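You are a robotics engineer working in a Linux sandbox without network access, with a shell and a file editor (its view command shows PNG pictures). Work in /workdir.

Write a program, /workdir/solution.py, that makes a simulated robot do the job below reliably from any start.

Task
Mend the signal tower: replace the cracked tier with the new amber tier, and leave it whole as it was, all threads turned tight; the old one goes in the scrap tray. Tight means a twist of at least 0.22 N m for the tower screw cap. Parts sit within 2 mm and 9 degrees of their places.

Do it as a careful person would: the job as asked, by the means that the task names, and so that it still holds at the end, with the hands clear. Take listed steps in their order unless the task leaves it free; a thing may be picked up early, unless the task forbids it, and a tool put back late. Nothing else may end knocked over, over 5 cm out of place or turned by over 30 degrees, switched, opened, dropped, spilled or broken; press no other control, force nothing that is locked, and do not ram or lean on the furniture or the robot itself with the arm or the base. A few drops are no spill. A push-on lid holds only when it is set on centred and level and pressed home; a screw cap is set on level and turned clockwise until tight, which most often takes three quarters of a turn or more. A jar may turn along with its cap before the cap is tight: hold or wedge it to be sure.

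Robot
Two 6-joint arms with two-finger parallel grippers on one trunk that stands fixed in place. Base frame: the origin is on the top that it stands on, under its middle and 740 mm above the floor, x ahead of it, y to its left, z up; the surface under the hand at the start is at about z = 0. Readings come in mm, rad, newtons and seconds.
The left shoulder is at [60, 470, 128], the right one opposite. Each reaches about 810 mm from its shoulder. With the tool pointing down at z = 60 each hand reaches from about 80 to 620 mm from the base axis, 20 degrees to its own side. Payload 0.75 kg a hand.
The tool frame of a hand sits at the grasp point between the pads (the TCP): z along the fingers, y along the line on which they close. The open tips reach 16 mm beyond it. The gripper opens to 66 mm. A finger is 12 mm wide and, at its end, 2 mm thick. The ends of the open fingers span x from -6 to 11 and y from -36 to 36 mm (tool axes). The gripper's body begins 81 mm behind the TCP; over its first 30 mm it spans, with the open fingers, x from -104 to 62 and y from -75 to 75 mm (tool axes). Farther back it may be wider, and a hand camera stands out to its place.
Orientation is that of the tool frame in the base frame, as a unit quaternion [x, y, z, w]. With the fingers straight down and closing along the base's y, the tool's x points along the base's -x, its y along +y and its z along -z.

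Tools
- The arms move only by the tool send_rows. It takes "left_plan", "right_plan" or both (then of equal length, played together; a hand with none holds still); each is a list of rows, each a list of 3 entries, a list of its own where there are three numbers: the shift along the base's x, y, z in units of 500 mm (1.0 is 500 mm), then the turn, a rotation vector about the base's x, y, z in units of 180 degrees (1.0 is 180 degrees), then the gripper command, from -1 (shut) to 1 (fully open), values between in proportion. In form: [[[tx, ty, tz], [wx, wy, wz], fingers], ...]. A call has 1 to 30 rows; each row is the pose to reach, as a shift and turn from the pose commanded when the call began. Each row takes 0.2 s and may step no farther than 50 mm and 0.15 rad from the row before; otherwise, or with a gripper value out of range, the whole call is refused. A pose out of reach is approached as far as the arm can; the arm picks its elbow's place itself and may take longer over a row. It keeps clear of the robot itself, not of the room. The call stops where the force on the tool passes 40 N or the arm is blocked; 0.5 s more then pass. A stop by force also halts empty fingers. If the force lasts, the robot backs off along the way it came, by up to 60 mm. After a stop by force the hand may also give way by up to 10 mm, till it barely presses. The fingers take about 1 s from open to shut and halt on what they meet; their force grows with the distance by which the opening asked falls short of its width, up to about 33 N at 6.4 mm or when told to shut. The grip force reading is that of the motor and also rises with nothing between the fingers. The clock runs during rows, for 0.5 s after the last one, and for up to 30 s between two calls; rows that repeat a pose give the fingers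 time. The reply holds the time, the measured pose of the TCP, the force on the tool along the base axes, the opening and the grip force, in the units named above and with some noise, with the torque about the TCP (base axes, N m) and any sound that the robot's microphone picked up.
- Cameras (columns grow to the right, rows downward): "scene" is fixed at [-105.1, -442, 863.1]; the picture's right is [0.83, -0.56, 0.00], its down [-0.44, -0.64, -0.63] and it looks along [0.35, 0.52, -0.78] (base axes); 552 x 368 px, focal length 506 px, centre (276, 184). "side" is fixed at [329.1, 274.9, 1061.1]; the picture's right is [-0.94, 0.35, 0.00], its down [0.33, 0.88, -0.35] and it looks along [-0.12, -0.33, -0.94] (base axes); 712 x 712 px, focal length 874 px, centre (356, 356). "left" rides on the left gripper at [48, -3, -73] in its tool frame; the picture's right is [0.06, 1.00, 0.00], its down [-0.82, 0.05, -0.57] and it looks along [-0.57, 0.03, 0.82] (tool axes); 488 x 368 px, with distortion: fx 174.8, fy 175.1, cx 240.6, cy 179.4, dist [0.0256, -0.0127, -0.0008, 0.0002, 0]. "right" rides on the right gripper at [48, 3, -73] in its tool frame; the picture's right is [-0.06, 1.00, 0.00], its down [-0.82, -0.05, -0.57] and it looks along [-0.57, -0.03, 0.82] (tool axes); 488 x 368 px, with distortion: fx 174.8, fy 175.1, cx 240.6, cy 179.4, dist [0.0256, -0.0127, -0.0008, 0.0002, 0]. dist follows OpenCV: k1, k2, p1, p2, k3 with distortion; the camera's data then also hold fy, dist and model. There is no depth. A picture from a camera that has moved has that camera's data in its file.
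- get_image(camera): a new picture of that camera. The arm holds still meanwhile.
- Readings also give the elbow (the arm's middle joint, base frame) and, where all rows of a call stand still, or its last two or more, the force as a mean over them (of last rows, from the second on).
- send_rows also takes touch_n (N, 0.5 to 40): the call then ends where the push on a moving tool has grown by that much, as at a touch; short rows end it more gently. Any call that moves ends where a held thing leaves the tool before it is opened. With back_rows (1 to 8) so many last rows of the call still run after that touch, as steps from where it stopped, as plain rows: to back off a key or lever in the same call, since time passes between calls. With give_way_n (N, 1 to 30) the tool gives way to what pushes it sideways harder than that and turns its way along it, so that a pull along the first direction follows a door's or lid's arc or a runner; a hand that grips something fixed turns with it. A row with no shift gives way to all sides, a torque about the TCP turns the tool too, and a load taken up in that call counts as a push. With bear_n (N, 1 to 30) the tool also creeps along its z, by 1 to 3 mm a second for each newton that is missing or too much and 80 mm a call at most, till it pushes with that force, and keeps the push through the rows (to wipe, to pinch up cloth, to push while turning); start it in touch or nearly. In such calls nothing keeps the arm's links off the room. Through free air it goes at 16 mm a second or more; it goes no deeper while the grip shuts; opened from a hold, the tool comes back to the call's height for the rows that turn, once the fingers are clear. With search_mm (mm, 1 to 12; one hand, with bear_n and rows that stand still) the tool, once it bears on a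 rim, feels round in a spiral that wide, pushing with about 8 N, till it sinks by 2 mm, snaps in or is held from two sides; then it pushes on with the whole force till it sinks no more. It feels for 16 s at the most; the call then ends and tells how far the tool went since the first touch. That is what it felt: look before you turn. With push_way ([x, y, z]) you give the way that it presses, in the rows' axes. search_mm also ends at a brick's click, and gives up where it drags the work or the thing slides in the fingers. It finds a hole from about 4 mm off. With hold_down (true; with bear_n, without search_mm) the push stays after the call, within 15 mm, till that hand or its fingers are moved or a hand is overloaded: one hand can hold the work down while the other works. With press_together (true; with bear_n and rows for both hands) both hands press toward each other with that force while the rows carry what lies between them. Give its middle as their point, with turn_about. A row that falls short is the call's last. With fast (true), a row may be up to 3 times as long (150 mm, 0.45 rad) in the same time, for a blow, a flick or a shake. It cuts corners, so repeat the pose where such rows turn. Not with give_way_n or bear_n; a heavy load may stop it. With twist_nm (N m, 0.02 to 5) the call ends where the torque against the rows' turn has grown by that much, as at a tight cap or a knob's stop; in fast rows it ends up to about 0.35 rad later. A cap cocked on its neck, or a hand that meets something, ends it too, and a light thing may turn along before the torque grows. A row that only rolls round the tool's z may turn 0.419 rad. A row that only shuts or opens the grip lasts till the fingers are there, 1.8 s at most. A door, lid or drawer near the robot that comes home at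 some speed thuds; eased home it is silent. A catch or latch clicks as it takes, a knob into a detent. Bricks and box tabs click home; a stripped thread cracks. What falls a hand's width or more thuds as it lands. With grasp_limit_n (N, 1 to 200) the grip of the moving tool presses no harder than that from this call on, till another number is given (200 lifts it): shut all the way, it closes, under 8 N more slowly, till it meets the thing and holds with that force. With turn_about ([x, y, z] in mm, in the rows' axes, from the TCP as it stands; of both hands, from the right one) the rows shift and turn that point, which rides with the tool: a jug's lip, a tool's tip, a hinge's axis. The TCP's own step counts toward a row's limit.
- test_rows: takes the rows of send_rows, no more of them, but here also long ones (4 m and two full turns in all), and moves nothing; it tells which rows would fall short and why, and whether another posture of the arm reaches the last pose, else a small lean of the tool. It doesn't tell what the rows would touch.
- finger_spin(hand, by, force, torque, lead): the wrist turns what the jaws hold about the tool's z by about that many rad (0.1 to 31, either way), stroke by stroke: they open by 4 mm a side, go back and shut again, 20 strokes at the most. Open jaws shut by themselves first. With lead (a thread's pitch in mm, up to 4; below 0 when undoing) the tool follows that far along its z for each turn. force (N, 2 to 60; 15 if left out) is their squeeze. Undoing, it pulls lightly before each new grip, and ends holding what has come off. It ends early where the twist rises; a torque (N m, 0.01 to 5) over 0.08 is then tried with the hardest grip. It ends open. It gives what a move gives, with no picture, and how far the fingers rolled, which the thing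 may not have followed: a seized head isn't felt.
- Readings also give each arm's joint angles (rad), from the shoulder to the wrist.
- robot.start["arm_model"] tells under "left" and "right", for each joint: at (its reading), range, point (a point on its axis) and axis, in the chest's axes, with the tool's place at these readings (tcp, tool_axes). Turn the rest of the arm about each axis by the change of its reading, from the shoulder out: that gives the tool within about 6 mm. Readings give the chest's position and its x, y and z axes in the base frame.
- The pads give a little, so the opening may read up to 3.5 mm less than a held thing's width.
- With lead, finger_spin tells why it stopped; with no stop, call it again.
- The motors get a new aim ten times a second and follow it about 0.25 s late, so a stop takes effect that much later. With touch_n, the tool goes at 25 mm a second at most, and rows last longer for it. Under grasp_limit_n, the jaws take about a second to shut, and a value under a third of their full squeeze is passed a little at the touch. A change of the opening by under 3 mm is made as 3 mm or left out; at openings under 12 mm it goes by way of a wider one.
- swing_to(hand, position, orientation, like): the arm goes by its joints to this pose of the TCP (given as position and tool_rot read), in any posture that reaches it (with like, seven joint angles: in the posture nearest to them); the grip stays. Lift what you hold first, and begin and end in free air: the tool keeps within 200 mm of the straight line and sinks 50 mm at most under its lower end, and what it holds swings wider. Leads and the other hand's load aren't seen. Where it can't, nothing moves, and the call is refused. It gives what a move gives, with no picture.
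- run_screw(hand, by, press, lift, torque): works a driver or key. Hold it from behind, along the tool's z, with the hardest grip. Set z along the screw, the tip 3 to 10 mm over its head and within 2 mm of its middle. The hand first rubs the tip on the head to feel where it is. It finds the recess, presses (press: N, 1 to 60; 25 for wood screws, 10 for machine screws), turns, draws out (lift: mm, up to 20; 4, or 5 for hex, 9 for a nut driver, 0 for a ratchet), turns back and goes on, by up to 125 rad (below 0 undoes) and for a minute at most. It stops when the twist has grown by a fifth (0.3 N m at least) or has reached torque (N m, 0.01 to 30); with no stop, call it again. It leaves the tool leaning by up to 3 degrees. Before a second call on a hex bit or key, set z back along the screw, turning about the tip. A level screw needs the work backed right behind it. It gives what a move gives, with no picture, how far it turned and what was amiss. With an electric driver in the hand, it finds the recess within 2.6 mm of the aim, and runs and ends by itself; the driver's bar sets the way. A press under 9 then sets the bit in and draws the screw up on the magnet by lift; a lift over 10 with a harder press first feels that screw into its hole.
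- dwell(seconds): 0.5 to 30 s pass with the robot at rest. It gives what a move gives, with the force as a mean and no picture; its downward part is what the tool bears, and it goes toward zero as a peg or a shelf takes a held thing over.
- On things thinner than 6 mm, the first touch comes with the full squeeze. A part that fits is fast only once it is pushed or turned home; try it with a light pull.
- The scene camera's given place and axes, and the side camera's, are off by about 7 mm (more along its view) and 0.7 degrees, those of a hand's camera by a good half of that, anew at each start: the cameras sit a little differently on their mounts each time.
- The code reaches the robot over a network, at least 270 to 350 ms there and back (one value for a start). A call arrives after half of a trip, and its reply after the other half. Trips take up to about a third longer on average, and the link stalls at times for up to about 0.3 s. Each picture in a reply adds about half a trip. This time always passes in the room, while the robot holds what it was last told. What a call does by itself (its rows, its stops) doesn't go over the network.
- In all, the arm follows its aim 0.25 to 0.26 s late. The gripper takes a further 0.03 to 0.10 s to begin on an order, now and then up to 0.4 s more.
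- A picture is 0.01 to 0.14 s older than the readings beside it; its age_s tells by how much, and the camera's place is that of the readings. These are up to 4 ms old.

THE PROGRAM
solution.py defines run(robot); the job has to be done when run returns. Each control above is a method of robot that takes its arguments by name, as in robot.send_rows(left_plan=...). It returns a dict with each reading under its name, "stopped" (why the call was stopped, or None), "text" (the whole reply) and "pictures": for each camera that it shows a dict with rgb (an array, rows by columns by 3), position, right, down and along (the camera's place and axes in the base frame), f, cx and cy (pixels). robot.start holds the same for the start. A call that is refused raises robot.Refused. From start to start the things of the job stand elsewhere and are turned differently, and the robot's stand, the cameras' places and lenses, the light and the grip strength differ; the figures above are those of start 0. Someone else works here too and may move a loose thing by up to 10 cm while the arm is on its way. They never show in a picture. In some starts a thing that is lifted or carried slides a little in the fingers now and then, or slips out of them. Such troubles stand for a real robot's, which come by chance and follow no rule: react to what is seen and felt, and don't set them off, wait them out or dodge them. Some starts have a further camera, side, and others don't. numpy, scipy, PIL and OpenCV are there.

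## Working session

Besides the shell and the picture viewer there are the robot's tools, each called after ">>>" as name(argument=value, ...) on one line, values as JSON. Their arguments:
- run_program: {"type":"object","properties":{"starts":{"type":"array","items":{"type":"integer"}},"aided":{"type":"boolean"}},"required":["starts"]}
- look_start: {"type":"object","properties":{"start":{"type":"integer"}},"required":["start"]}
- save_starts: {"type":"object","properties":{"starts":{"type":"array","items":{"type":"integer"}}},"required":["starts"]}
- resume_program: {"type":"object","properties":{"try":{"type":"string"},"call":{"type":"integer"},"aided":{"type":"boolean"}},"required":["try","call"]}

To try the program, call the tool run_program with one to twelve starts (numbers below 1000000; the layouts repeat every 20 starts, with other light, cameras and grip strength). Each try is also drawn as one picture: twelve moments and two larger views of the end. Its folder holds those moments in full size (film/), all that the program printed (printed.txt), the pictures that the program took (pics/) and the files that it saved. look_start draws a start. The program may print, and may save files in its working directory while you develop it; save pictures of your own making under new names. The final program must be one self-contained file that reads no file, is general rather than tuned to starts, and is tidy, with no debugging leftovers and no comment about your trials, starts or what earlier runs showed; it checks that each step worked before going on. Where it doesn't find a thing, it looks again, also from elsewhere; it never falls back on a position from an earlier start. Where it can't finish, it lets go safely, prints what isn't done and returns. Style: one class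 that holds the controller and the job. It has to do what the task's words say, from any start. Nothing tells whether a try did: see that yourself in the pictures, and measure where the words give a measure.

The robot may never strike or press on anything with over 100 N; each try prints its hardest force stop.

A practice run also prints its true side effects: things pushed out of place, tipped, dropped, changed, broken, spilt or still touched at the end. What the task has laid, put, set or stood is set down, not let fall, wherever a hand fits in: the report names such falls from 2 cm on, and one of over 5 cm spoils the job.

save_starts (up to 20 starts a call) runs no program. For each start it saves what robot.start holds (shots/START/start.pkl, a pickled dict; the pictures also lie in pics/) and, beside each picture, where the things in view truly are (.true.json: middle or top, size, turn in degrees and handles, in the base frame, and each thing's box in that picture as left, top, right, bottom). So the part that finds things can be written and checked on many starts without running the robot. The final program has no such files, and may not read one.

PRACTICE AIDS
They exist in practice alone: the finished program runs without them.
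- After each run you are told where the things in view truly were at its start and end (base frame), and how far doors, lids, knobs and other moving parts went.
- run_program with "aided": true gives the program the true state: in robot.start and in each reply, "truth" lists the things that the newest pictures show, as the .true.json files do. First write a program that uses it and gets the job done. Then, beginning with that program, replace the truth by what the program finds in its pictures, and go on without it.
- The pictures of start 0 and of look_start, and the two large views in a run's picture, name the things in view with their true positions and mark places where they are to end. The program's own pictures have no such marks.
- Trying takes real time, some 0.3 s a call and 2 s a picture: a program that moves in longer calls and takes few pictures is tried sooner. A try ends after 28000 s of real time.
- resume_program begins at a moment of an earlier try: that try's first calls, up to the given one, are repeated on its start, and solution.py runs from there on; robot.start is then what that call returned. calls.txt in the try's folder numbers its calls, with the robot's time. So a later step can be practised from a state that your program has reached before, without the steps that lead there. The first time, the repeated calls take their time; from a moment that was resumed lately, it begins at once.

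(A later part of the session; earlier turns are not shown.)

>>> run_program(starts=[41,50,48,51,52,53,54,56,57,58,59,60], aided=true)

```text
start 41: the program ran to its end; ended at 760 s after 381 calls; force stops 0; side effects: none; picture: runs/029_start41/film.png
truly, at the start (base frame, mm): green tier middle [220.0, -100.0, 65.0], turned -90.0 degrees; amber tier middle [328.0, -8.0, 23.0], turned 179.0 degrees; red tier middle [220.0, -100.0, 145.0], turned -90.0 degrees; tower screw cap middle [220.0, -100.0, 177.0], turned -90.0 degrees; cracked tier middle [220.0, -100.0, 105.0], turned -90.0 degrees; scrap top [270.0, 140.0, 4.0], turned -87.0 degrees; purple tier middle [330.0, -325.0, 23.0], turned -20.0 degrees; blue tier middle [260.0, -400.0, 23.0], turned -120.0 degrees
truly, at the end (base frame, mm): green tier middle [220.0, -100.0, 65.0], turned -90.0 degrees; amber tier middle [220.0, -100.0, 105.0], turned -90.0 degrees; red tier middle [220.0, -100.0, 145.0], turned -90.0 degrees; tower screw cap middle [220.0, -100.0, 177.0], turned -124.0 degrees; cracked tier middle [268.0, 139.0, 27.0], turned -8.0 degrees; scrap top [270.0, 140.0, 4.0], turned -87.0 degrees; blue tier middle [260.0, -400.0, 23.0], turned -120.0 degrees; purple tier middle [330.0, -325.0, 23.0], turned -20.0 degrees; scrap tray middle [270.0, 140.0, 20.0], turned -87.0 degrees
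Trying again: the amber part is not where it was.
Trying again: the red part slipped out of the fingers.
The tower is mended, its cap is tight and the cracked tier is in the scrap tray.
calls 381 t 757.3 cpu 50

start 50: the program ran to its end; ended at 699 s after 349 calls; force stops 0; side effects: none; picture: runs/029_start50/film.png
truly, at the start (base frame, mm): green tier middle [120.0, -50.0, 65.0], turned -90.0 degrees; amber tier middle [12.0, -179.0, 23.0], turned -76.0 degrees; red tier middle [120.0, -50.0, 145.0], turned -90.0 degrees; tower screw cap middle [120.0, -50.0, 177.0], turned -90.0 degrees; cracked tier middle [120.0, -50.0, 105.0], turned -90.0 degrees; scrap top [170.0, 190.0, 4.0], turned -87.0 degrees; purple tier middle [230.0, -275.0, 23.0], turned -20.0 degrees; blue tier middle [160.0, -350.0, 23.0], turned -120.0 degrees; signal tower leaflet middle [456.0, 149.0, 133.0], turned -73.0 degrees; scrap tray middle [170.0, 190.0, 20.0], turned -87.0 degrees
truly, at the end (base frame, mm): green tier middle [120.0, -50.0, 65.0], turned -90.0 degrees; amber tier middle [120.0, -50.0, 105.0], turned -90.0 degrees; red tier middle [120.0, -50.0, 145.0], turned -90.0 degrees; tower screw cap middle [120.0, -50.0, 177.0], turned -123.0 degrees; cracked tier middle [175.0, 190.0, 27.0], turned 6.0 degrees; scrap top [170.0, 190.0, 4.0], turned -87.0 degrees; purple tier middle [230.0, -275.0, 23.0], turned -20.0 degrees; blue tier middle [160.0, -350.0, 23.0], turned -120.0 degrees; scrap tray middle [170.0, 190.0, 20.0], turned -87.0 degrees; signal tower leaflet middle [456.0, 149.0, 133.0], turned -73.0 degrees
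The tower is mended, its cap is tight and the cracked tier is in the scrap tray.
calls 349 t 696.0 cpu 40

start 48: the program ran to its end; ended at 808 s after 429 calls; force stops 0; side effects: none; picture: runs/029_start48/film.png
truly, at the start (base frame, mm): green tier middle [170.0, 0.0, 65.0], turned -90.0 degrees; amber tier middle [96.0, -84.0, 23.0], turned 91.0 degrees; red tier middle [170.0, 0.0, 145.0], turned -90.0 degrees; tower screw cap middle [170.0, 0.0, 177.0], turned -90.0 degrees; cracked tier middle [170.0, 0.0, 105.0], turned -90.0 degrees; scrap top [220.0, 240.0, 4.0], turned -87.0 degrees; signal tower leaflet middle [471.0, 309.0, 133.0], turned -86.0 degrees; scrap tray middle [220.0, 240.0, 20.0], turned -87.0 degrees; blue tier middle [210.0, -300.0, 23.0], turned -120.0 degrees; purple tier middle [280.0, -225.0, 23.0], turned -20.0 degrees
truly, at the end (base frame, mm): green tier middle [170.0, 0.0, 65.0], turned -90.0 degrees; amber tier middle [170.0, 0.0, 105.0], turned -90.0 degrees; red tier middle [170.0, 0.0, 145.0], turned -90.0 degrees; tower screw cap middle [170.0, 0.0, 177.0], turned 136.0 degrees; cracked tier middle [219.0, 233.0, 27.0], turned 36.0 degrees; scrap top [220.0, 240.0, 4.0], turned -87.0 degrees; blue tier middle [210.0, -300.0, 23.0], turned -120.0 degrees; purple tier middle [280.0, -225.0, 23.0], turned -20.0 degrees; scrap tray middle [220.0, 240.0, 20.0], turned -87.0 degrees; signal tower leaflet middle [471.0, 309.0, 133.0], turned -86.0 degrees
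Trying again: the amber part is not where it was.
The tower is mended, its cap is tight and the cracked tier is in the scrap tray.
calls 429 t 805.5 cpu 45

start 51: the program ran to its end; ended at 740 s after 368 calls; force stops 0; side effects: none; picture: runs/029_start51/film.png
truly, at the start (base frame, mm): green tier middle [170.0, -50.0, 65.0], turned -90.0 degrees; amber tier middle [235.0, -185.0, 23.0], turned 103.0 degrees; red tier middle [170.0, -50.0, 145.0], turned -90.0 degrees; tower screw cap middle [170.0, -50.0, 177.0], turned -90.0 degrees; cracked tier middle [170.0, -50.0, 105.0], turned -90.0 degrees; scrap top [220.0, 190.0, 4.0], turned -87.0 degrees; purple tier middle [280.0, -275.0, 23.0], turned -20.0 degrees; blue tier middle [210.0, -350.0, 23.0], turned -120.0 degrees; signal tower leaflet middle [449.0, 218.0, 133.0], turned -89.0 degrees; scrap tray middle [220.0, 190.0, 20.0], turned -87.0 degrees
truly, at the end (base frame, mm): green tier middle [170.0, -50.0, 65.0], turned -90.0 degrees; amber tier middle [170.0, -50.0, 105.0], turned -90.0 degrees; red tier middle [170.0, -50.0, 145.0], turned -90.0 degrees; tower screw cap middle [170.0, -50.0, 177.0], turned -78.0 degrees; cracked tier middle [220.0, 181.0, 27.0], turned -24.0 degrees; scrap top [220.0, 190.0, 4.0], turned -87.0 degrees; blue tier middle [210.0, -350.0, 23.0], turned -120.0 degrees; purple tier middle [280.0, -275.0, 23.0], turned -20.0 degrees; signal tower leaflet middle [449.0, 218.0, 133.0], turned -89.0 degrees; scrap tray middle [220.0, 190.0, 20.0], turned -87.0 degrees
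Trying again: the cap part slipped out of the fingers.
The tower is mended, its cap is tight and the cracked tier is in the scrap tray.
calls 368 t 737.1 cpu 43

start 52: the program ran to its end; ended at 708 s after 364 calls; force stops 0; side effects: none; picture: runs/029_start52/film.png
truly, at the start (base frame, mm): green tier middle [270.0, -50.0, 65.0], turned -90.0 degrees; amber tier middle [251.0, -149.0, 23.0], turned -175.0 degrees; red tier middle [270.0, -50.0, 145.0], turned -90.0 degrees; tower screw cap middle [270.0, -50.0, 177.0], turned -90.0 degrees; cracked tier middle [270.0, -50.0, 105.0], turned -90.0 degrees; scrap top [320.0, 190.0, 4.0], turned -87.0 degrees; purple tier middle [380.0, -275.0, 23.0], turned -20.0 degrees; blue tier middle [310.0, -350.0, 23.0], turned -120.0 degrees; scrap tray middle [320.0, 190.0, 20.0], turned -87.0 degrees
truly, at the end (base frame, mm): green tier middle [270.0, -50.0, 65.0], turned -90.0 degrees; amber tier middle [270.0, -50.0, 105.0], turned -89.0 degrees; red tier middle [270.0, -50.0, 145.0], turned -89.0 degrees; tower screw cap middle [270.0, -50.0, 177.0], turned -134.0 degrees; cracked tier middle [321.0, 188.0, 27.0], turned 6.0 degrees; scrap top [320.0, 190.0, 4.0], turned -87.0 degrees; blue tier middle [310.0, -350.0, 23.0], turned -120.0 degrees; purple tier middle [380.0, -275.0, 23.0], turned -20.0 degrees; scrap tray middle [320.0, 190.0, 20.0], turned -87.0 degrees
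The tower is mended, its cap is tight and the cracked tier is in the scrap tray.
calls 364 t 705.5 cpu 41

start 53: the program ran to its end; ended at 718 s after 365 calls; force stops 0; side effects: none; picture: runs/029_start53/film.png
truly, at the start (base frame, mm): green tier middle [220.0, -100.0, 65.0], turned -90.0 degrees; amber tier middle [135.0, -85.0, 23.0], turned 142.0 degrees; red tier middle [220.0, -100.0, 145.0], turned -90.0 degrees; tower screw cap middle [220.0, -100.0, 177.0], turned -90.0 degrees; cracked tier middle [220.0, -100.0, 105.0], turned -90.0 degrees; scrap top [270.0, 140.0, 4.0], turned -87.0 degrees; purple tier middle [330.0, -325.0, 23.0], turned -20.0 degrees; blue tier middle [260.0, -400.0, 23.0], turned -120.0 degrees; signal tower leaflet middle [519.0, 72.0, 133.0], turned -104.0 degrees
truly, at the end (base frame, mm): green tier middle [220.0, -100.0, 65.0], turned -90.0 degrees; amber tier middle [220.0, -100.0, 105.0], turned -90.0 degrees; red tier middle [220.0, -100.0, 145.0], turned -90.0 degrees; tower screw cap middle [220.0, -100.0, 177.0], turned -80.0 degrees; cracked tier middle [277.0, 136.0, 27.0], turned -8.0 degrees; scrap top [270.0, 140.0, 4.0], turned -87.0 degrees; blue tier middle [260.0, -400.0, 23.0], turned -120.0 degrees; purple tier middle [330.0, -325.0, 23.0], turned -20.0 degrees; scrap tray middle [270.0, 140.0, 20.0], turned -87.0 degrees
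Trying again: the cap part is not where it was.
The tower is mended, its cap is tight and the cracked tier is in the scrap tray.
calls 365 t 714.9 cpu 44

start 54: the program ran to its end; ended at 730 s after 365 calls; force stops 0; side effects: none; picture: runs/029_start54/film.png
truly, at the start (base frame, mm): green tier middle [320.0, 50.0, 65.0], turned -90.0 degrees; amber tier middle [126.0, -66.0, 23.0], turned -124.0 degrees; red tier middle [320.0, 50.0, 145.0], turned -90.0 degrees; tower screw cap middle [320.0, 50.0, 177.0], turned -90.0 degrees; cracked tier middle [320.0, 50.0, 105.0], turned -90.0 degrees; scrap top [370.0, 290.0, 4.0], turned -87.0 degrees; scrap tray middle [370.0, 290.0, 20.0], turned -87.0 degrees; blue tier middle [360.0, -250.0, 23.0], turned -120.0 degrees; signal tower leaflet middle [590.0, 265.0, 133.0], turned -85.0 degrees; purple tier middle [430.0, -175.0, 23.0], turned -20.0 degrees
truly, at the end (base frame, mm): green tier middle [320.0, 50.0, 65.0], turned -90.0 degrees; amber tier middle [320.0, 50.0, 105.0], turned -90.0 degrees; red tier middle [320.0, 50.0, 145.0], turned -90.0 degrees; tower screw cap middle [320.0, 50.0, 177.0], turned -67.0 degrees; cracked tier middle [379.0, 285.0, 27.0], turned 0.0 degrees; scrap top [370.0, 290.0, 4.0], turned -87.0 degrees; blue tier middle [360.0, -250.0, 23.0], turned -120.0 degrees; scrap tray middle [370.0, 290.0, 20.0], turned -87.0 degrees; purple tier middle [430.0, -175.0, 23.0], turned -20.0 degrees; signal tower leaflet middle [590.0, 265.0, 133.0], turned -85.0 degrees
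The tower is mended, its cap is tight and the cracked tier is in the scrap tray.
calls 365 t 726.4 cpu 40

start 56: the program ran to its end; ended at 687 s after 359 calls; force stops 0; side effects: none; picture: runs/029_start56/film.png
truly, at the start (base frame, mm): green tier middle [220.0, -50.0, 65.0], turned -90.0 degrees; amber tier middle [327.0, -98.0, 23.0], turned -69.0 degrees; red tier middle [220.0, -50.0, 145.0], turned -90.0 degrees; tower screw cap middle [220.0, -50.0, 177.0], turned -90.0 degrees; cracked tier middle [220.0, -50.0, 105.0], turned -90.0 degrees; scrap top [270.0, 190.0, 4.0], turned -87.0 degrees; purple tier middle [330.0, -275.0, 23.0], turned -20.0 degrees; scrap tray middle [270.0, 190.0, 20.0], turned -87.0 degrees; blue tier middle [260.0, -350.0, 23.0], turned -120.0 degrees; signal tower leaflet middle [507.0, 283.0, 133.0], turned -81.0 degrees
truly, at the end (base frame, mm): green tier middle [220.0, -50.0, 65.0], turned -90.0 degrees; amber tier middle [220.0, -50.0, 105.0], turned -89.0 degrees; red tier middle [220.0, -50.0, 145.0], turned -89.0 degrees; tower screw cap middle [220.0, -50.0, 177.0], turned -67.0 degrees; cracked tier middle [277.0, 181.0, 27.0], turned -30.0 degrees; scrap top [270.0, 190.0, 4.0], turned -87.0 degrees; blue tier middle [260.0, -350.0, 23.0], turned -120.0 degrees; purple tier middle [330.0, -275.0, 23.0], turned -20.0 degrees; scrap tray middle [270.0, 190.0, 20.0], turned -87.0 degrees; signal tower leaflet middle [507.0, 283.0, 133.0], turned -81.0 degrees
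The tower is mended, its cap is tight and the cracked tier is in the scrap tray.
calls 359 t 684.6 cpu 41

start 57: the program ran to its end; ended at 667 s after 344 calls; force stops 0; side effects: none; picture: runs/029_start57/film.png
truly, at the start (base frame, mm): green tier middle [170.0, 50.0, 65.0], turned -90.0 degrees; amber tier middle [151.0, -153.0, 23.0], turned -38.0 degrees; red tier middle [170.0, 50.0, 145.0], turned -90.0 degrees; tower screw cap middle [170.0, 50.0, 177.0], turned -90.0 degrees; cracked tier middle [170.0, 50.0, 105.0], turned -90.0 degrees; scrap top [220.0, 290.0, 4.0], turned -87.0 degrees; signal tower leaflet middle [502.0, 223.0, 133.0], turned -92.0 degrees; scrap tray middle [220.0, 290.0, 20.0], turned -87.0 degrees; blue tier middle [210.0, -250.0, 23.0], turned -120.0 degrees; purple tier middle [280.0, -175.0, 23.0], turned -20.0 degrees
truly, at the end (base frame, mm): green tier middle [170.0, 50.0, 65.0], turned -90.0 degrees; amber tier middle [170.0, 50.0, 105.0], turned -89.0 degrees; red tier middle [170.0, 50.0, 145.0], turned -90.0 degrees; tower screw cap middle [170.0, 50.0, 177.0], turned -86.0 degrees; cracked tier middle [219.0, 282.0, 27.0], turned 35.0 degrees; scrap top [220.0, 290.0, 4.0], turned -87.0 degrees; scrap tray middle [220.0, 290.0, 20.0], turned -87.0 degrees; blue tier middle [210.0, -250.0, 23.0], turned -120.0 degrees; purple tier middle [280.0, -175.0, 23.0], turned -20.0 degrees; signal tower leaflet middle [502.0, 223.0, 133.0], turned -92.0 degrees
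The tower is mended, its cap is tight and the cracked tier is in the scrap tray.
calls 344 t 664.7 cpu 39

start 58: the program ran to its end; ended at 710 s after 365 calls; force stops 0; side effects: none; picture: runs/029_start58/film.png
truly, at the start (base frame, mm): green tier middle [220.0, -50.0, 65.0], turned -90.0 degrees; amber tier middle [340.0, -155.0, 23.0], turned 85.0 degrees; red tier middle [220.0, -50.0, 145.0], turned -90.0 degrees; tower screw cap middle [220.0, -50.0, 177.0], turned -90.0 degrees; cracked tier middle [220.0, -50.0, 105.0], turned -90.0 degrees; scrap top [270.0, 190.0, 4.0], turned -87.0 degrees; purple tier middle [330.0, -275.0, 23.0], turned -20.0 degrees; scrap tray middle [270.0, 190.0, 20.0], turned -87.0 degrees; blue tier middle [260.0, -350.0, 23.0], turned -120.0 degrees; signal tower leaflet middle [590.0, 136.0, 133.0], turned -93.0 degrees
truly, at the end (base frame, mm): green tier middle [220.0, -50.0, 65.0], turned -90.0 degrees; amber tier middle [220.0, -50.0, 105.0], turned -90.0 degrees; red tier middle [220.0, -50.0, 145.0], turned -89.0 degrees; tower screw cap middle [220.0, -50.0, 177.0], turned -70.0 degrees; cracked tier middle [277.0, 185.0, 27.0], turned -24.0 degrees; scrap top [270.0, 190.0, 4.0], turned -87.0 degrees; blue tier middle [260.0, -350.0, 23.0], turned -120.0 degrees; purple tier middle [330.0, -275.0, 23.0], turned -20.0 degrees; scrap tray middle [270.0, 190.0, 20.0], turned -87.0 degrees
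The tower is mended, its cap is tight and the cracked tier is in the scrap tray.
calls 365 t 707.3 cpu 40

start 59: the program ran to its end; ended at 728 s after 359 calls; force stops 0; side effects: none; picture: runs/029_start59/film.png
truly, at the start (base frame, mm): green tier middle [170.0, -100.0, 65.0], turned -90.0 degrees; amber tier middle [119.0, -241.0, 23.0], turned 96.0 degrees; red tier middle [170.0, -100.0, 145.0], turned -90.0 degrees; tower screw cap middle [170.0, -100.0, 177.0], turned -90.0 degrees; cracked tier middle [170.0, -100.0, 105.0], turned -90.0 degrees; scrap top [220.0, 140.0, 4.0], turned -87.0 degrees; purple tier middle [280.0, -325.0, 23.0], turned -20.0 degrees; blue tier middle [210.0, -400.0, 23.0], turned -120.0 degrees; signal tower leaflet middle [498.0, -3.0, 133.0], turned -94.0 degrees
truly, at the end (base frame, mm): green tier middle [170.0, -100.0, 65.0], turned -90.0 degrees; amber tier middle [170.0, -100.0, 105.0], turned -90.0 degrees; red tier middle [170.0, -100.0, 145.0], turned -89.0 degrees; tower screw cap middle [170.0, -100.0, 177.0], turned -73.0 degrees; cracked tier middle [229.0, 138.0, 27.0], turned -9.0 degrees; scrap top [220.0, 140.0, 4.0], turned -87.0 degrees; purple tier middle [280.0, -325.0, 23.0], turned -20.0 degrees; blue tier middle [210.0, -400.0, 23.0], turned -120.0 degrees; scrap tray middle [220.0, 140.0, 20.0], turned -87.0 degrees
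The tower is mended, its cap is tight and the cracked tier is in the scrap tray.
calls 359 t 724.5 cpu 39

start 60: the program ran to its end; ended at 1001 s after 537 calls; force stops 14, the hardest at 48 N; side effects: none; picture: runs/029_start60/film.png
truly, at the start (base frame, mm): green tier middle [220.0, -50.0, 65.0], turned -90.0 degrees; amber tier middle [101.0, -24.0, 23.0], turned 144.0 degrees; red tier middle [220.0, -50.0, 145.0], turned -90.0 degrees; tower screw cap middle [220.0, -50.0, 177.0], turned -90.0 degrees; cracked tier middle [220.0, -50.0, 105.0], turned -90.0 degrees; scrap top [270.0, 190.0, 4.0], turned -87.0 degrees; scrap tray middle [270.0, 190.0, 20.0], turned -87.0 degrees; purple tier middle [330.0, -275.0, 23.0], turned -20.0 degrees; signal tower leaflet middle [551.0, 72.0, 133.0], turned -74.0 degrees; blue tier middle [260.0, -350.0, 23.0], turned -120.0 degrees
truly, at the end (base frame, mm): green tier middle [220.0, -50.0, 65.0], turned -90.0 degrees; amber tier middle [220.0, -50.0, 105.0], turned -92.0 degrees; red tier middle [220.0, -50.0, 145.0], turned -90.0 degrees; tower screw cap middle [379.0, -86.0, 9.0], turned -94.0 degrees; cracked tier middle [278.0, 193.0, 27.0], turned -24.0 degrees; scrap top [270.0, 190.0, 4.0], turned -87.0 degrees; blue tier middle [260.0, -350.0, 23.0], turned -120.0 degrees; purple tier middle [330.0, -275.0, 23.0], turned -20.0 degrees; scrap tray middle [270.0, 190.0, 20.0], turned -87.0 degrees
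rm was stopped: stopped in row 4 (right hand): the force on the tool passed its limit at 42 N (the readings are from after the stop); the commanded pose is now the measured one.
Trying again: the right arm was stopped: stopped in row 4 (right hand): the force on the tool passed its limit at 46 N (the readings are from after the stop); the commanded pose is now the measured one.
Trying again: the right arm was stopped: stopped in row 5 (right hand): the force on the tool passed its limit at 48 N (the readings are from after the stop); the commanded pose is now the measured one.
Trying again: the right arm was stopped: stopped in row 4 (right hand): the force on the tool passed its limit at 40 N (the readings are from after the stop); the commanded pose is now the measured one.
Trying again: the right arm was stopped: stopped in row 5 (right hand): the force on the tool passed its limit at 42 N (the readings are from after the stop); the commanded pose is now the measured one.
Trying again: the right arm was stopped: stopped in row 2 (right hand): the force on the tool passed its limit at 46 N (the readings are from after the stop); the commanded pose is now the measured one.
Trying again: the right arm was stopped: stopped in row 2 (right hand): the force on the tool passed its limit at 48 N (the readings are from after the stop); the commanded pose is now the measured one.
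Trying again: the right arm was stopped: stopped in row 5 (right hand): the force on the tool passed its limit at 48 N (the readings are from after the stop); the commanded pose is now the measured one.
Trying again: the right arm was stopped: stopped in row 5 (right hand): the force on the tool passed its limit at 48 N (the readings are from after the stop); the commanded pose is now the measured one.
Trying again: the right arm was stopped: stopped in row 4 (right hand): the force on the tool passed its limit at 44 N (the readings are from after the stop); the commanded pose is now the measured one.
Trying again: the right arm was stopped: stopped in row 4 (right hand): the force on the tool passed its limit at 46 N (the readings are from after the stop); the commanded pose is now the measured one.
Stopped: the right arm was stopped: stopped in row 4 (right hand): the force on the tool passed its limit at 46 N (the readings are from after the stop); the commanded pose is now the measured one. Not done: screw the cap on tight; see the cracked tier in the tray.
calls 537 t 1000.8 cpu 78
```

```bash
cd /workdir; n=$(grep -n 'bring cap tower' runs/029_start60/out.txt | head -1 | cut -d: -f1); tail -n +$n runs/029_start60/out.txt | sed -E 's/^ +//; s/\[ +/[/g; s/ +\]/]/g; s/ +/ /g' | cut -c1-220 | head -90; grep -n -A45 'bring cap table' runs/029_start60/out.txt | grep -E 'plan|check_held|feel|grip'
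```

```text
> bring cap tower #280 t533
> survey #280 t533
move #281 r [235.8 -64.8 236.6] h55 l0.3 s0.889 F[-5.2 -10.6 -5.7] Tz0.00 w66.0 miss[-2.6 0.4 1.4][0.1 -0.3 0.]
move #282 r [224.1 -341.8 334.3] h68 l22.3 s0.703 F[4.6 3.2 4.8] Tz-0.11 w66.0 miss[5.9 1.8 -4.3][-0.3 1.6 -0.1]
anchor #283 t539.4 r [228.3 -340.6 330.1] h68 l21.9 s0.703 F[-2. 0. 0.7] Tz-0.02 w66.0 lag [0.2 -0.5 0.3 -0.2 -0.1 0.]
register f79 left <lamb q1.00 d[-3.7 -2.2 6.6] [0.3 -0.4 0.1]
register f80 left tower q0.82 d[-0.4 -5.7 -3.7] [0.7 -0.2 -0.2]
register f81 right tower q0.73 d[-1.7 3.1 1.7] [0.1 -0.4 1.]
find_tray [272. 200. 0.] yaw96.0 tilt0.0
search_table cap [380. -76. 0.] 1.00
locate cap table [380. -76. 0.] yaw60.0 tilt0.0 TRUE [379.0, -86.0] z0.0 key176 tilt0
plan cap right -> tower [219.3 -45.7 168.] yaw15.4 tilt0.0 from [380. -76. 23.] yaw-120.0 tilt180.0
> inspect right cap #287 t539
move #288 r [369.2 -97.7 232.5] h10 l0.9 s0.947 F[-10. -11.4 -6.9] Tz0.07 w66.0 miss[-1.7 0.1 5.5][0.6 -0.6 -0.1]
move #289 r [366.4 -97.9 78.7] h9 l0.3 s0.834 F[2.4 1.9 4.2] Tz0.00 w66.0 miss[1.1 0.3 2.3][0.3 -0. 0.2]
register f82 right outli q0.97 d[3.7 -0.1 -1.9] [-0.3 0.1 0.]
looks_right True
looks_right True
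inspect [383.8 -76.1 -1.9] yaw60.0 tilt0.0 TRUE [379.0, -86.0] z0.0 key176 tilt0 tower [219.3 -45.7]
> take right cap #290 t550
move #291 r [382.1 -76.8 45.2] h9 l0.2 s0.862 F[-7. -9.2 0.9] Tz-0.02 w66.0 miss[1.7 0.8 1.][0.2 -0.1 -0.]
move #292 r [383.7 -77.5 26.3] h9 l0.2 s0.856 F[-2.5 0.7 17.8] Tz-0.27 w65.5 miss[0. 1.4 -5.2][-0. -0.2 0.4]
move #293 r [383.6 -77.6 26.] h9 l0.4 s0.854 F[-5. -7.6 22.6] Tz-0.31 w65.5 miss[0.1 1.5 -4.9][0.1 0.4 0.5]
settle #301 r [384.6 -76.7 26.3] h9 l0.5 s0.854 F[-11.2 -12.8 25.5] Tz-0.71 w65.3 miss[-0.9 0.6 -5.2][-0.3 0.4 0.4]
move #302 r [384.6 -76.6 26.3] h9 l0.6 s0.854 F[-18.8 -25.2 25.6] Tz-0.64 w65.5 miss[-0.8 0.5 -5.2][-0.4 0.4 0.5]
settle #310 r [385.3 -76.3 26.4] h10 l0.6 s0.857 F[-13.7 -15.4 34.5] Tz-0.53 w65.5 miss[-1.5 0.2 -5.3][-0.5 -0.2 0.2]
# 311 send_rows {} t578.4 STOP stopped in row 2 (right hand): the force on the tool passed its limit at 42 N (the readings are from after the stop); the commanded pose is now the measured one | right joints allow a turn 
anchor #312 t579.5 r [385.4 -75.4 26.2] h8 l0.6 s0.856 F[-6.6 -9.2 8.5] Tz-0.24 w65.8 lag [0.1 -0. 0.3 -0.4 0.8 0.8]
EXC RuntimeError('the right arm was stopped: stopped in row 2 (right hand): the force on the tool passed its limit at 42 N (the readings are from after the stop); the commanded pose is now the measured one')
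> free_hands #312 t580
move #314 r [387.9 -77.1 237.4] h8 l5.1 s0.961 F[2. 2.8 -2.7] Tz0.00 w66.0 miss[-2.5 1.7 0.6][0.1 -0.2 0.5]
move #315 r [223.6 -341. 335.4] h71 l22.9 s0.704 F[5.5 3.2 5.6] Tz-0.10 w66.0 miss[6.4 1. -5.4][-0.9 2.1 -2.]
anchor #316 t588.8 r [228.3 -341. 330.3] h68 l21.8 s0.704 F[-0.6 -2.5 1.3] Tz0.05 w66.0 lag [0.1 -0.5 0.2 -0.3 0. -0.]
> survey #316 t589
register f83 left <lamb q1.00 d[-3.7 -2.2 6.6] [0.3 -0.4 0.1]
register f84 left tower q0.80 d[-0.2 -5.8 -4.1] [0.7 -0. -0.2]
register f85 right tower q0.75 d[-0.4 5.1 -4.5] [-1. -0.1 0.5]
find_tray [272. 200. 0.] yaw96.0 tilt0.0
search_table cap [380. -80. 0.] 1.00
locate cap table [380. -80. 0.] yaw60.0 tilt0.0 TRUE [379.0, -86.0] z0.0 key176 tilt0
plan cap right -> tower [219.2 -45.7 168.] yaw-14.6 tilt0.0 from [380. -80. 23.] yaw-90.0 tilt180.0
> inspect right cap #320 t589
move #322 r [382.7 -101.9 234.7] h41 l0.8 s0.950 F[11.3 12.6 5.3] Tz-0.05 w66.0 miss[-2.7 -3.1 3.3][-0.7 0.2 0.1]
move #324 r [381.3 -105.9 79.9] h41 l0.3 s0.841 F[-1. 0.5 -5.3] Tz0.04 w66.0 miss[-1.3 0.9 1.1][0.2 -0.2 0.4]
register f86 right outli q0.91 d[2.6 5.7 -2.1] [-0.5 -0.1 -0.]
looks_right True
looks_right True
inspect [382.5 -74.2 -2.1] yaw60.0 tilt0.0 TRUE [379.0, -86.0] z0.0 key176 tilt0 tower [219.2 -45.7]
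> take right cap #325 t602
move #327 r [381.7 -69.4 46.8] h41 l0.9 s0.865 F[2.6 2.2 -4.1] Tz0.00 w66.0 miss[0.8 -4.8 -1.][-0.9 0.3 -1.8]
# 328 send_rows {} t607.9 STOP stopped in row 4 (right hand): the force on the tool passed its limit at 40 N (the readings are from after the stop); the commanded pose is now the measured one | right joints allow a turn 
anchor #329 t609.0 r [384.1 -68.7 26.] h40 l0.6 s0.863 F[-6.6 -8.1 8.] Tz-0.19 w65.5 lag [0. 0.1 0.2 -0.3 0.9 1.]
EXC RuntimeError('the right arm was stopped: stopped in row 4 (right hand): the force on the tool passed its limit at 40 N (the readings are from after the stop); the commanded pose is now the measured one')
> free_hands #329 t609
move #331 r [387.7 -68.7 236.] h40 l7.0 s0.959 F[8.6 10.5 3.2] Tz0.03 w66.0 miss[-3.6 0. 2.][-0.3 0.4 0.4]
move #332 r [223.7 -341.5 336.9] h70 l22.5 s0.708 F[5.9 3. 5.5] Tz-0.04 w66.0 miss[6.3 1.5 -6.9][-0.5 1.6 -1.4]
anchor #333 t618.5 r [228. -340.8 331.8] h69 l22.2 s0.705 F[0.6 -0.5 3.7] Tz0.11 w66.0 lag [-0.1 -0.5 -0. 0.1 0.2 -0.4]
> survey #333 t618
register f87 left <lamb q1.00 d[-3.7 -2.2 6.6] [0.3 -0.4 0.1]
register f88 left tower q0.80 d[-0.3 -4.9 -3.3] [0.4 0.1 0.3]
register f89 right tower q0.74 d[-0.5 6.6 -6.6] [-1.5 -0. 0.2]
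find_tray [272. 200. 0.] yaw96.0 tilt0.0
search_table cap [380. -80. 0.] 1.00
locate cap table [380. -80. 0.] yaw60.0 tilt0.0 TRUE [379.0, -86.0] z0.0 key176 tilt0
plan cap right -> tower [219.9 -45.7 168.] yaw90.4 tilt0.0 from [380. -80. 23.] yaw180.0 tilt180.0
> inspect right cap #337 t618
move #339 r [355.7 -79.2 236.8] h-52 l0.6 s0.957 F[0.2 -0.5 -5.] Tz-0.01 w66.0 miss[-0.7 -0.8 1.2][-0.1 -0.5 -0.5]
move #341 r [354.9 -81.3 77.8] h-52 l0.5 s0.845 F[-0.8 -0.8 -5.3] Tz0.01 w66.0 miss[0.1 1.3 3.2][0.2 -0.4 -0.9]
register f90 right outli q0.74 d[4.1 0.2 -2.1] [-0. 0.3 -0.]
looks_right True
register f91 right outli q0.91 d[5.2 0.5 -6.] [-0.2 -0. -0.]
looks_right False
register f92 right outli q0.38 d[-3.9 -7.2 -1.5] [0. -0.2 8.7]
looks_right False
register f93 right outli q0.46 d[-6.3 -4.4 1.1] [-0.1 0.3 6.8]
looks_right True
looks_right True
inspect [384.1 -79.8 -2.1] yaw60.0 tilt0.0 TRUE [379.0, -86.0] z0.0 key176 tilt0 tower [219.9 -45.7]
> take right cap #342 t633
move #344 r [383.6 -80.8 44.] h-51 l0.5 s0.859 F[5.4 5.6 -3.9] Tz0.02 w66.0 miss[0.5 1. 2.][0.5 -0.1 0.2]
# 345 send_rows {} t639.1 STOP stopped in row 4 (right hand): the force on the tool passed its limit at 44 N (the readings are from after the stop); the commanded pose is now the measured one | right joints allow a turn 
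anchor #346 t640.2 r [384.7 -77.5 26.] h-49 l0.6 s0.853 F[-0.7 -0.3 13.3] Tz-0.22 w66.0 lag [-0. 0.1 0.3 -0.2 0.8 0.8]
EXC RuntimeError('the right arm was stopped: stopped in row 4 (right hand): the force on the tool passed its limit at 44 N (the readings are from after the stop); the commanded pose is now the measured one')
> free_hands #346 t640
move #348 r [383.7 -78.2 241.9] h-48 l5.4 s0.959 F[4.5 4.7 -1.1] Tz-0.02 w66.0 miss[1.1 0.7 -3.9][-0.2 0.4 -1.7]
move #349 r [223.6 -340.8 334.4] h69 l22.6 s0.703 F[4.5 3.3 4.9] Tz-0.12 w66.0 miss[6.4 0.8 -4.4][-0.7 2. -1.2]
anchor #350 t650.1 r [228.9 -340.8 329.2] h68 l21.9 s0.703 F[-2.3 -0.8 -2.2] Tz-0.02 w66.0 lag [0. -0.4 0.4 -0.2 -0.1 -0.1]
> survey #350 t650
register f94 left <lamb q1.00 d[-3.7 -2.2 6.6] [0.3 -0.4 0.1]
register f95 left tower q0.81 d[-0.5 -5.6 -4.2] [0.7 -0.1 -0.2]
43-   plan cap right -> table [380. -80.   0.] yaw60.0 tilt0.0 from [220.  -45.9 191. ] yaw-59.4 tilt180.0
55-     grip #42 -1 r [218.8 -45.6 191.9] h51 l0.3 s0.864 F[-2.9 -5.2 -0.5] Tz0.00 w52.3
58-       grip #44 1 r [219.3 -44.8 194.5] h150 l0.5 s0.866 F[-0.9 -3.  -3.2] Tz-0.05 w66.0
61-       grip #51 -1 r [219.6 -46.6 191.5] h-150 l0.1 s0.863 F[-1.1 -3.   0.4] Tz0.01 w52.8
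63-       grip #54 1 r [220.1 -46.9 192.1] h150 l0.2 s0.863 F[-2.1 -5.1 -3.3] Tz-0.02 w66.0
66-       grip #62 -1 r [219.6 -46.9 191.5] h-150 l0.1 s0.864 F[ 2.8  3.8 -0.3] Tz-0.01 w52.3
68-       grip #65 1 r [219.6 -47.2 192.1] h150 l0.1 s0.864 F[1.6 4.4 2.2] Tz-0.01 w66.0
71-       grip #69 -1 r [219.5 -46.3 193.4] h-150 l0.1 s0.866 F[ 0.7 -1.1 -0.5] Tz0.04 w52.1
73-       grip #72 1 r [219.9 -46.9 193.7] h150 l0.4 s0.866 F[-0.7 -0.6 -0.5] Tz0.00 w66.0
76-       grip #83 -1 r [219.1 -45.1 194.1] h-150 l0.3 s0.866 F[-0.3  1.6  0.9] Tz0.00 w52.6
78-       feel #90 r [220.6 -46.  200.6] h150 l0.6 s0.870 F[-1.8 -8.  -4.7] Tz-0.05 w52.6 miss[ 0.4 -0.   1.8][ 0.  -0.1 -0.3] left 1.8 drag 0.0
81-     check_held True grip [-1.7  0.5 23.8] -> [218.7 -47.3 212.7] yaw-81.6 tilt0.6 TRUE [218.0, -51.0] z213.0 key34 tilt0
85-     check_held True grip [-1.6  0.6 23.6] -> [433.3 -73.9 214. ] yaw60.5 tilt11.1 TRUE [432.0, -83.0] z205.0 key176 tilt12
```

View /workdir/runs/029_start60/film.png

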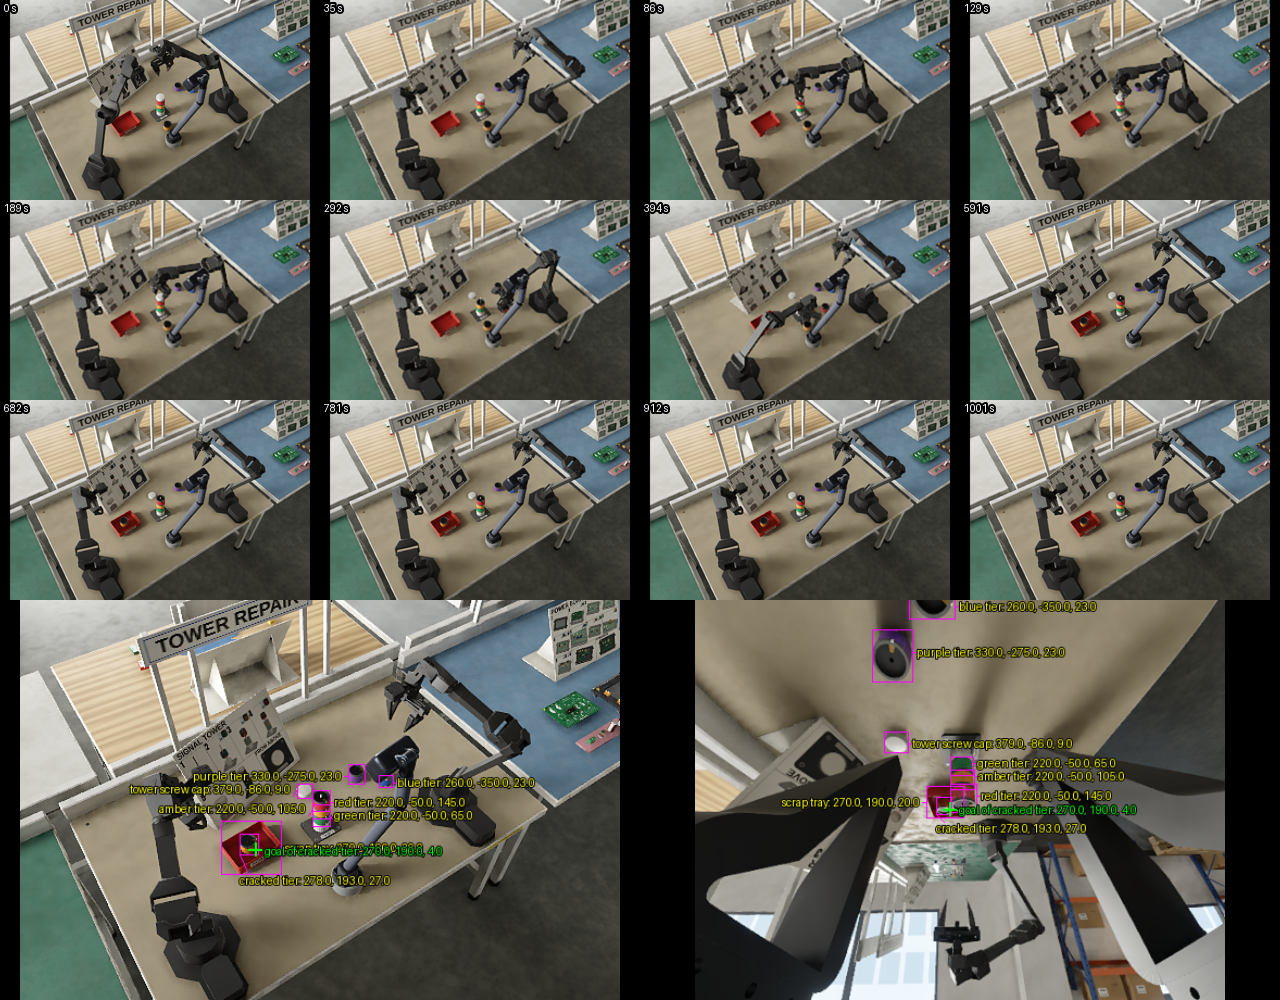

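```bash
cd /workdir; sed -n 1,112p runs/029_start60/out.txt | sed -E 's/^ +//; s/\[ +/[/g; s/ +\]/]/g; s/ +/ /g' | grep -v -E '^(settle|turn_cap|grip|anchor)' | cut -c1-200; grep -c lamb runs/029_start60/out.txt
```

```text
> set_up #0 t0
register f0 left <lamb q0.87 d[-3.8 -2.1 6.8] [0.4 -0.3 0.2]
register f1 right <lamb q1.00 d[4.3 6.4 -3.7] [-0.1 -0.1 -0.]
move #7 l [226. 341.6 333.5] h-67 l22.6 s0.702 F[5.5 -2.6 5.5] Tz-0.02 w66.0 miss[4. -1.6 -3.5][0.5 1.3 0.3]
register f2 left <lamb q0.87 d[-3.8 -2.1 6.8] [0.4 -0.3 0.2]
register f3 left tower q0.83 d[-5.1 -29. 11.9] [-0.4 -2.4 -1.9]
move #10 r [229. -340.4 331.2] h71 l22.1 s0.708 F[1.1 1.9 -6.4] Tz-0.12 w66.0 miss[1. 0.4 -1.2][-0.1 0.1 0.1]
register f4 right <lamb q0.98 d[4.4 6.5 -3.7] [-0.1 -0.2 -0.]
register f5 right tower q0.83 d[12. 3.8 -20.5] [-3.4 2.9 -0.9]
move #13 l [261.1 43.7 297.4] h-48 l6.3 s0.958 F[-5.5 11.1 -8.2] Tz0.02 w66.0 miss[0.1 -0.7 2.6][-0.4 -0.2 0.]
move #14 l [261.9 42. 298.9] h-48 l0.9 s0.988 F[-4.4 13.6 -8.7] Tz-0.03 w66.0 miss[-0.7 0.9 1.1][0.8 0.6 0.]
register f6 left <lamb q0.83 d[-5.4 -0.7 11.6] [0.1 -0.3 0.7]
register f7 left tower q0.85 d[-1.4 3.3 -4.7] [-0.2 1.4 0.1]
move #16 l [138. 8.1 268.1] h48 l0.2 s0.956 F[0.2 -5. 2.6] Tz-0.01 w66.0 miss[-0.4 0.8 1.9][-0.2 0.1 -0.1]
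register f8 left <lamb q0.91 d[-3.8 -2.2 6.7] [0.3 -0.4 0.1]
register f9 left tower q0.84 d[-3.3 -4.3 -7.2] [-0.1 0.4 0.]
move #18 l [225.3 342.3 333.9] h-68 l22.4 s0.704 F[4. -2.5 4.3] Tz0.13 w66.0 miss[4.7 -2.3 -3.9][0.4 1.1 -0.1]
move #20 r [254.1 -138.5 297.1] h50 l0.1 s0.878 F[-5. -9.3 -7.5] Tz0.05 w66.0 miss[-1.4 0.6 2.9][-0. 0.1 0.3]
register f10 right <lamb q0.80 d[7.9 10. -15.] [-0.6 -0.5 1.3]
register f11 right tower q0.82 d[2.7 -1.9 -8.8] [0.1 -0.8 0.8]
move #22 r [127.3 -94.1 269.] h-50 l0.2 s0.844 F[-0.2 0. 2.8] Tz0.01 w66.0 miss[1.5 -1.4 1.][0. 0.2 -0.2]
register f12 right <lamb q0.89 d[4.4 6.4 -3.7] [-0.1 -0.2 -0.]
register f13 right tower q0.84 d[-0.9 -10.2 8.9] [0.3 0.6 -1.7]
> survey #23 t42
move #24 r [227.1 -343.2 334.7] h69 l22.1 s0.707 F[1.3 2.2 -6.4] Tz-0.13 w66.0 miss[2.9 3.2 -4.7][-0.2 1.3 -0.2]
register f14 left <lamb q0.91 d[-3.8 -2.2 6.7] [0.3 -0.5 0.1]
register f15 left tower q0.86 d[-1.5 -6.7 -6.5] [1.2 -0.2 -0.5]
register f16 right <lamb q0.91 d[4.4 6.4 -3.7] [-0.1 -0.2 -0.]
register f17 right tower q0.83 d[0.9 3.3 -1.1] [-0.7 0. 0.2]
register f18 scene tower q0.88 d[11.9 3. -2.9] [-0.2 0.2 0.2]
register f19 side tower q0.82 d[-4.4 -10.6 17.3] [-0.5 -0.3 -0.7]
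find_tray [272. 200. 0.] yaw96.0 tilt0.0
search_table amber [100. -24. 0.] 0.85
locate amber table [100. -24. 0.] yaw0.0 tilt0.0 TRUE [101.0, -24.0] z0.0 key54 tilt0
> bring cap table #29 t48
locate cap tower [220. -45.9 168.] yaw-179.4 tilt0.0 TRUE [220.0, -50.0] z168.0 key-180 tilt0
plan cap right -> table [380. -80. 0.] yaw60.0 tilt0.0 from [220. -45.9 191.] yaw-59.4 tilt180.0
> inspect right cap #29 t48
move #30 r [233.2 -68.8 246.8] h54 l0.4 s0.894 F[-5.4 -11.2 -6.5] Tz0.00 w66.0 miss[-0.5 1.3 2.2][0.4 -0. 0.3]
register f20 right <lamb q0.89 d[4.4 6.4 -3.8] [-0.1 -0.1 -0.]
register f21 right tower q0.82 d[-1.5 -1.4 -0.1] [-0. -0. -0.2]
register f22 right outli q0.85 d[-0. -0.1 -0.] [-0.1 -0. 0.]
looks_right True
inspect [219.4 -46.5 168.] yaw-179.4 tilt0.0 TRUE [220.0, -50.0] z168.0 key-180 tilt0 tower [219.5 -46.4]
> take right cap #31 t58
move #32 r [219.6 -47.2 213.1] h51 l0.5 s0.884 F[1.2 0.7 3.6] Tz-0.01 w66.0 miss[-0.2 0.7 2.9][0.5 -0.2 0.]
move #33 r [218.9 -45.7 188.3] h51 l0.5 s0.864 F[5.5 12.7 2.4] Tz-0.01 w66.0 miss[0.5 -0.8 2.7][0.2 -0.4 0.1]
> unscrew right #42 t74
move #46 r [218.9 -45.7 192.8] h-150 l0.2 s0.865 F[2.4 3.5 3.] Tz0.02 w66.0 miss[0.5 -0.7 -1.5][-0.2 0. -0.1]
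move #56 r [218.5 -44.7 193.8] h-150 l0.1 s0.868 F[-2.2 -8. -2.1] Tz0.00 w66.0 miss[1. -1.7 -1.7][-0. -0.1 -0.1]
move #67 r [219. -44.8 195.5] h-150 l0.3 s0.868 F[-1.4 -4.4 0.5] Tz0.05 w66.0 miss[0.4 -1.6 -2.6][-0.3 -0. -0.1]
move #74 r [218.8 -46. 191.8] h-150 l0.3 s0.865 F[-0.8 0.8 -1.6] Tz0.05 w66.0 miss[0.6 -0.4 2.][-0. -0.3 -0.4]
feel #90 r [220.6 -46. 200.6] h150 l0.6 s0.870 F[-1.8 -8. -4.7] Tz-0.05 w52.6 miss[0.4 -0. 1.8][0. -0.1 -0.3] left 1.8 drag 0.0
move #91 r [219.6 -45.9 236.5] h150 l0.3 s0.903 F[-4.5 -11.7 -6.7] Tz0.00 w52.6 miss[1.1 -0. 1.5][0.1 -0.3 -0.1]
register f23 right outli q0.85 d[-0.2 0.5 0.4] [0.2 0.4 0.]
check_held True grip [-1.7 0.5 23.8] -> [218.7 -47.3 212.7] yaw-81.6 tilt0.6 TRUE [218.0, -51.0] z213.0 key34 tilt0
> put_on_table right #92 t210
move #94 r [428.5 -78. 236.8] h-46 l11.6 s0.963 F[-12. -12.8 -7.3] Tz0.02 w52.3 miss[-0.5 -1.4 1.2][0.2 -0.4 -0.3]
register f24 right outli q0.85 d[0.1 0.1 -0.2] [-0.3 0.7 0.]
check_held True grip [-1.6 0.6 23.6] -> [433.3 -73.9 214.] yaw60.5 tilt11.1 TRUE [432.0, -83.0] z205.0 key176 tilt12
> stand right #95 t220
move #96 r [376.7 -81.5 237.1] h-50 l2.7 s0.959 F[11.7 13. 6.2] Tz0.04 w52.3 miss[1.4 0.8 0.9][0.3 -0.3 0.2]
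move #97 r [379.8 -79.9 70.1] h-51 l1.0 s0.861 F[0.8 2.6 4.5] Tz0.00 w52.3 miss[-1.7 -0.7 -1.6][0. 0.2 0.4]
register f25 right outli q0.89 d[0. -0. 0.] [-0.2 -0.3 0.]
check_held True grip [-1.6 0.6 23.6] -> [381.8 -79.3 46.6] yaw59.6 tilt0.5 TRUE [381.0, -86.0] z44.0 key175 tilt1
move #99 r [378.1 -80.7 31.3] h-50 l0.5 s0.845 F[1. 1.1 2.] Tz0.00 w52.3 miss[0.1 0.1 2.3][-0.1 -0. 0.1]
feel #105 r [378.1 -80.8 24.9] h-50 l0.6 s0.842 F[0.8 -0.1 9.1] Tz-0.04 w52.3 miss[0.1 0.2 -10.3][-0.2 0.1 0.] left 10.3 drag 2.0
move #107 r [376.7 -79.6 237.] h-50 l2.6 s0.961 F[-9.9 -12. -7.6] Tz-0.03 w66.0 miss[0.8 -1.4 1.][0.3 -0.2 -0.3]
> survey #107 t241
move #108 r [225. -341.1 334.] h68 l22.4 s0.704 F[4.4 3.2 5.] Tz-0.12 w66.0 miss[5. 1.1 -4.][-0.4 1.3 0.1]
register f26 left <lamb q0.91 d[-3.8 -2.2 6.7] [0.3 -0.4 0.1]
register f27 left tower q0.79 d[-0.2 -4.1 -1.4] [0.2 0.4 -0.2]
register f28 right <lamb q0.83 d[4.4 6.4 -3.8] [-0.1 -0.1 -0.]
register f29 right tower q0.72 d[2.1 4.7 -3.] [-1.6 -0.1 -0.2]
find_tray [272. 200. 0.] yaw96.0 tilt0.0
search_table cap [380. -80. 0.] 1.00
locate cap table [380. -80. 0.] yaw60.0 tilt0.0 TRUE [379.0, -86.0] z0.0 key176 tilt0
> bring red table #113 t246
locate red tower [220. -46.9 122.] yaw-179.6 tilt0.0 TRUE [220.0, -50.0] z122.0 key-180 tilt0
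plan red right -> table [160. -200. 0.] yaw75.0 tilt0.0 from [220. -46.9 156.] yaw-59.6 tilt180.0
> inspect right red #113 t246
move #114 r [231.9 -69.9 233.1] h54 l0.7 s0.880 F[-4. -11.3 -6.3] Tz0.03 w66.0 miss[0.8 1.5 4.9][0.5 -0.5 0.]
move #115 r [232.9 -68.3 212.6] h53 l0.3 s0.861 F[5. 12.5 4.5] Tz0.00 w66.0 miss[-0.3 -0.2 1.4][0.1 0.3 -0.]
register f30 right <lamb q0.80 d[7.9 10. -15.] [-0.6 -0.5 1.3]
register f31 right tower q0.82 d[2.7 2.1 -10.2] [-0.1 -0.7 1.2]
37
```

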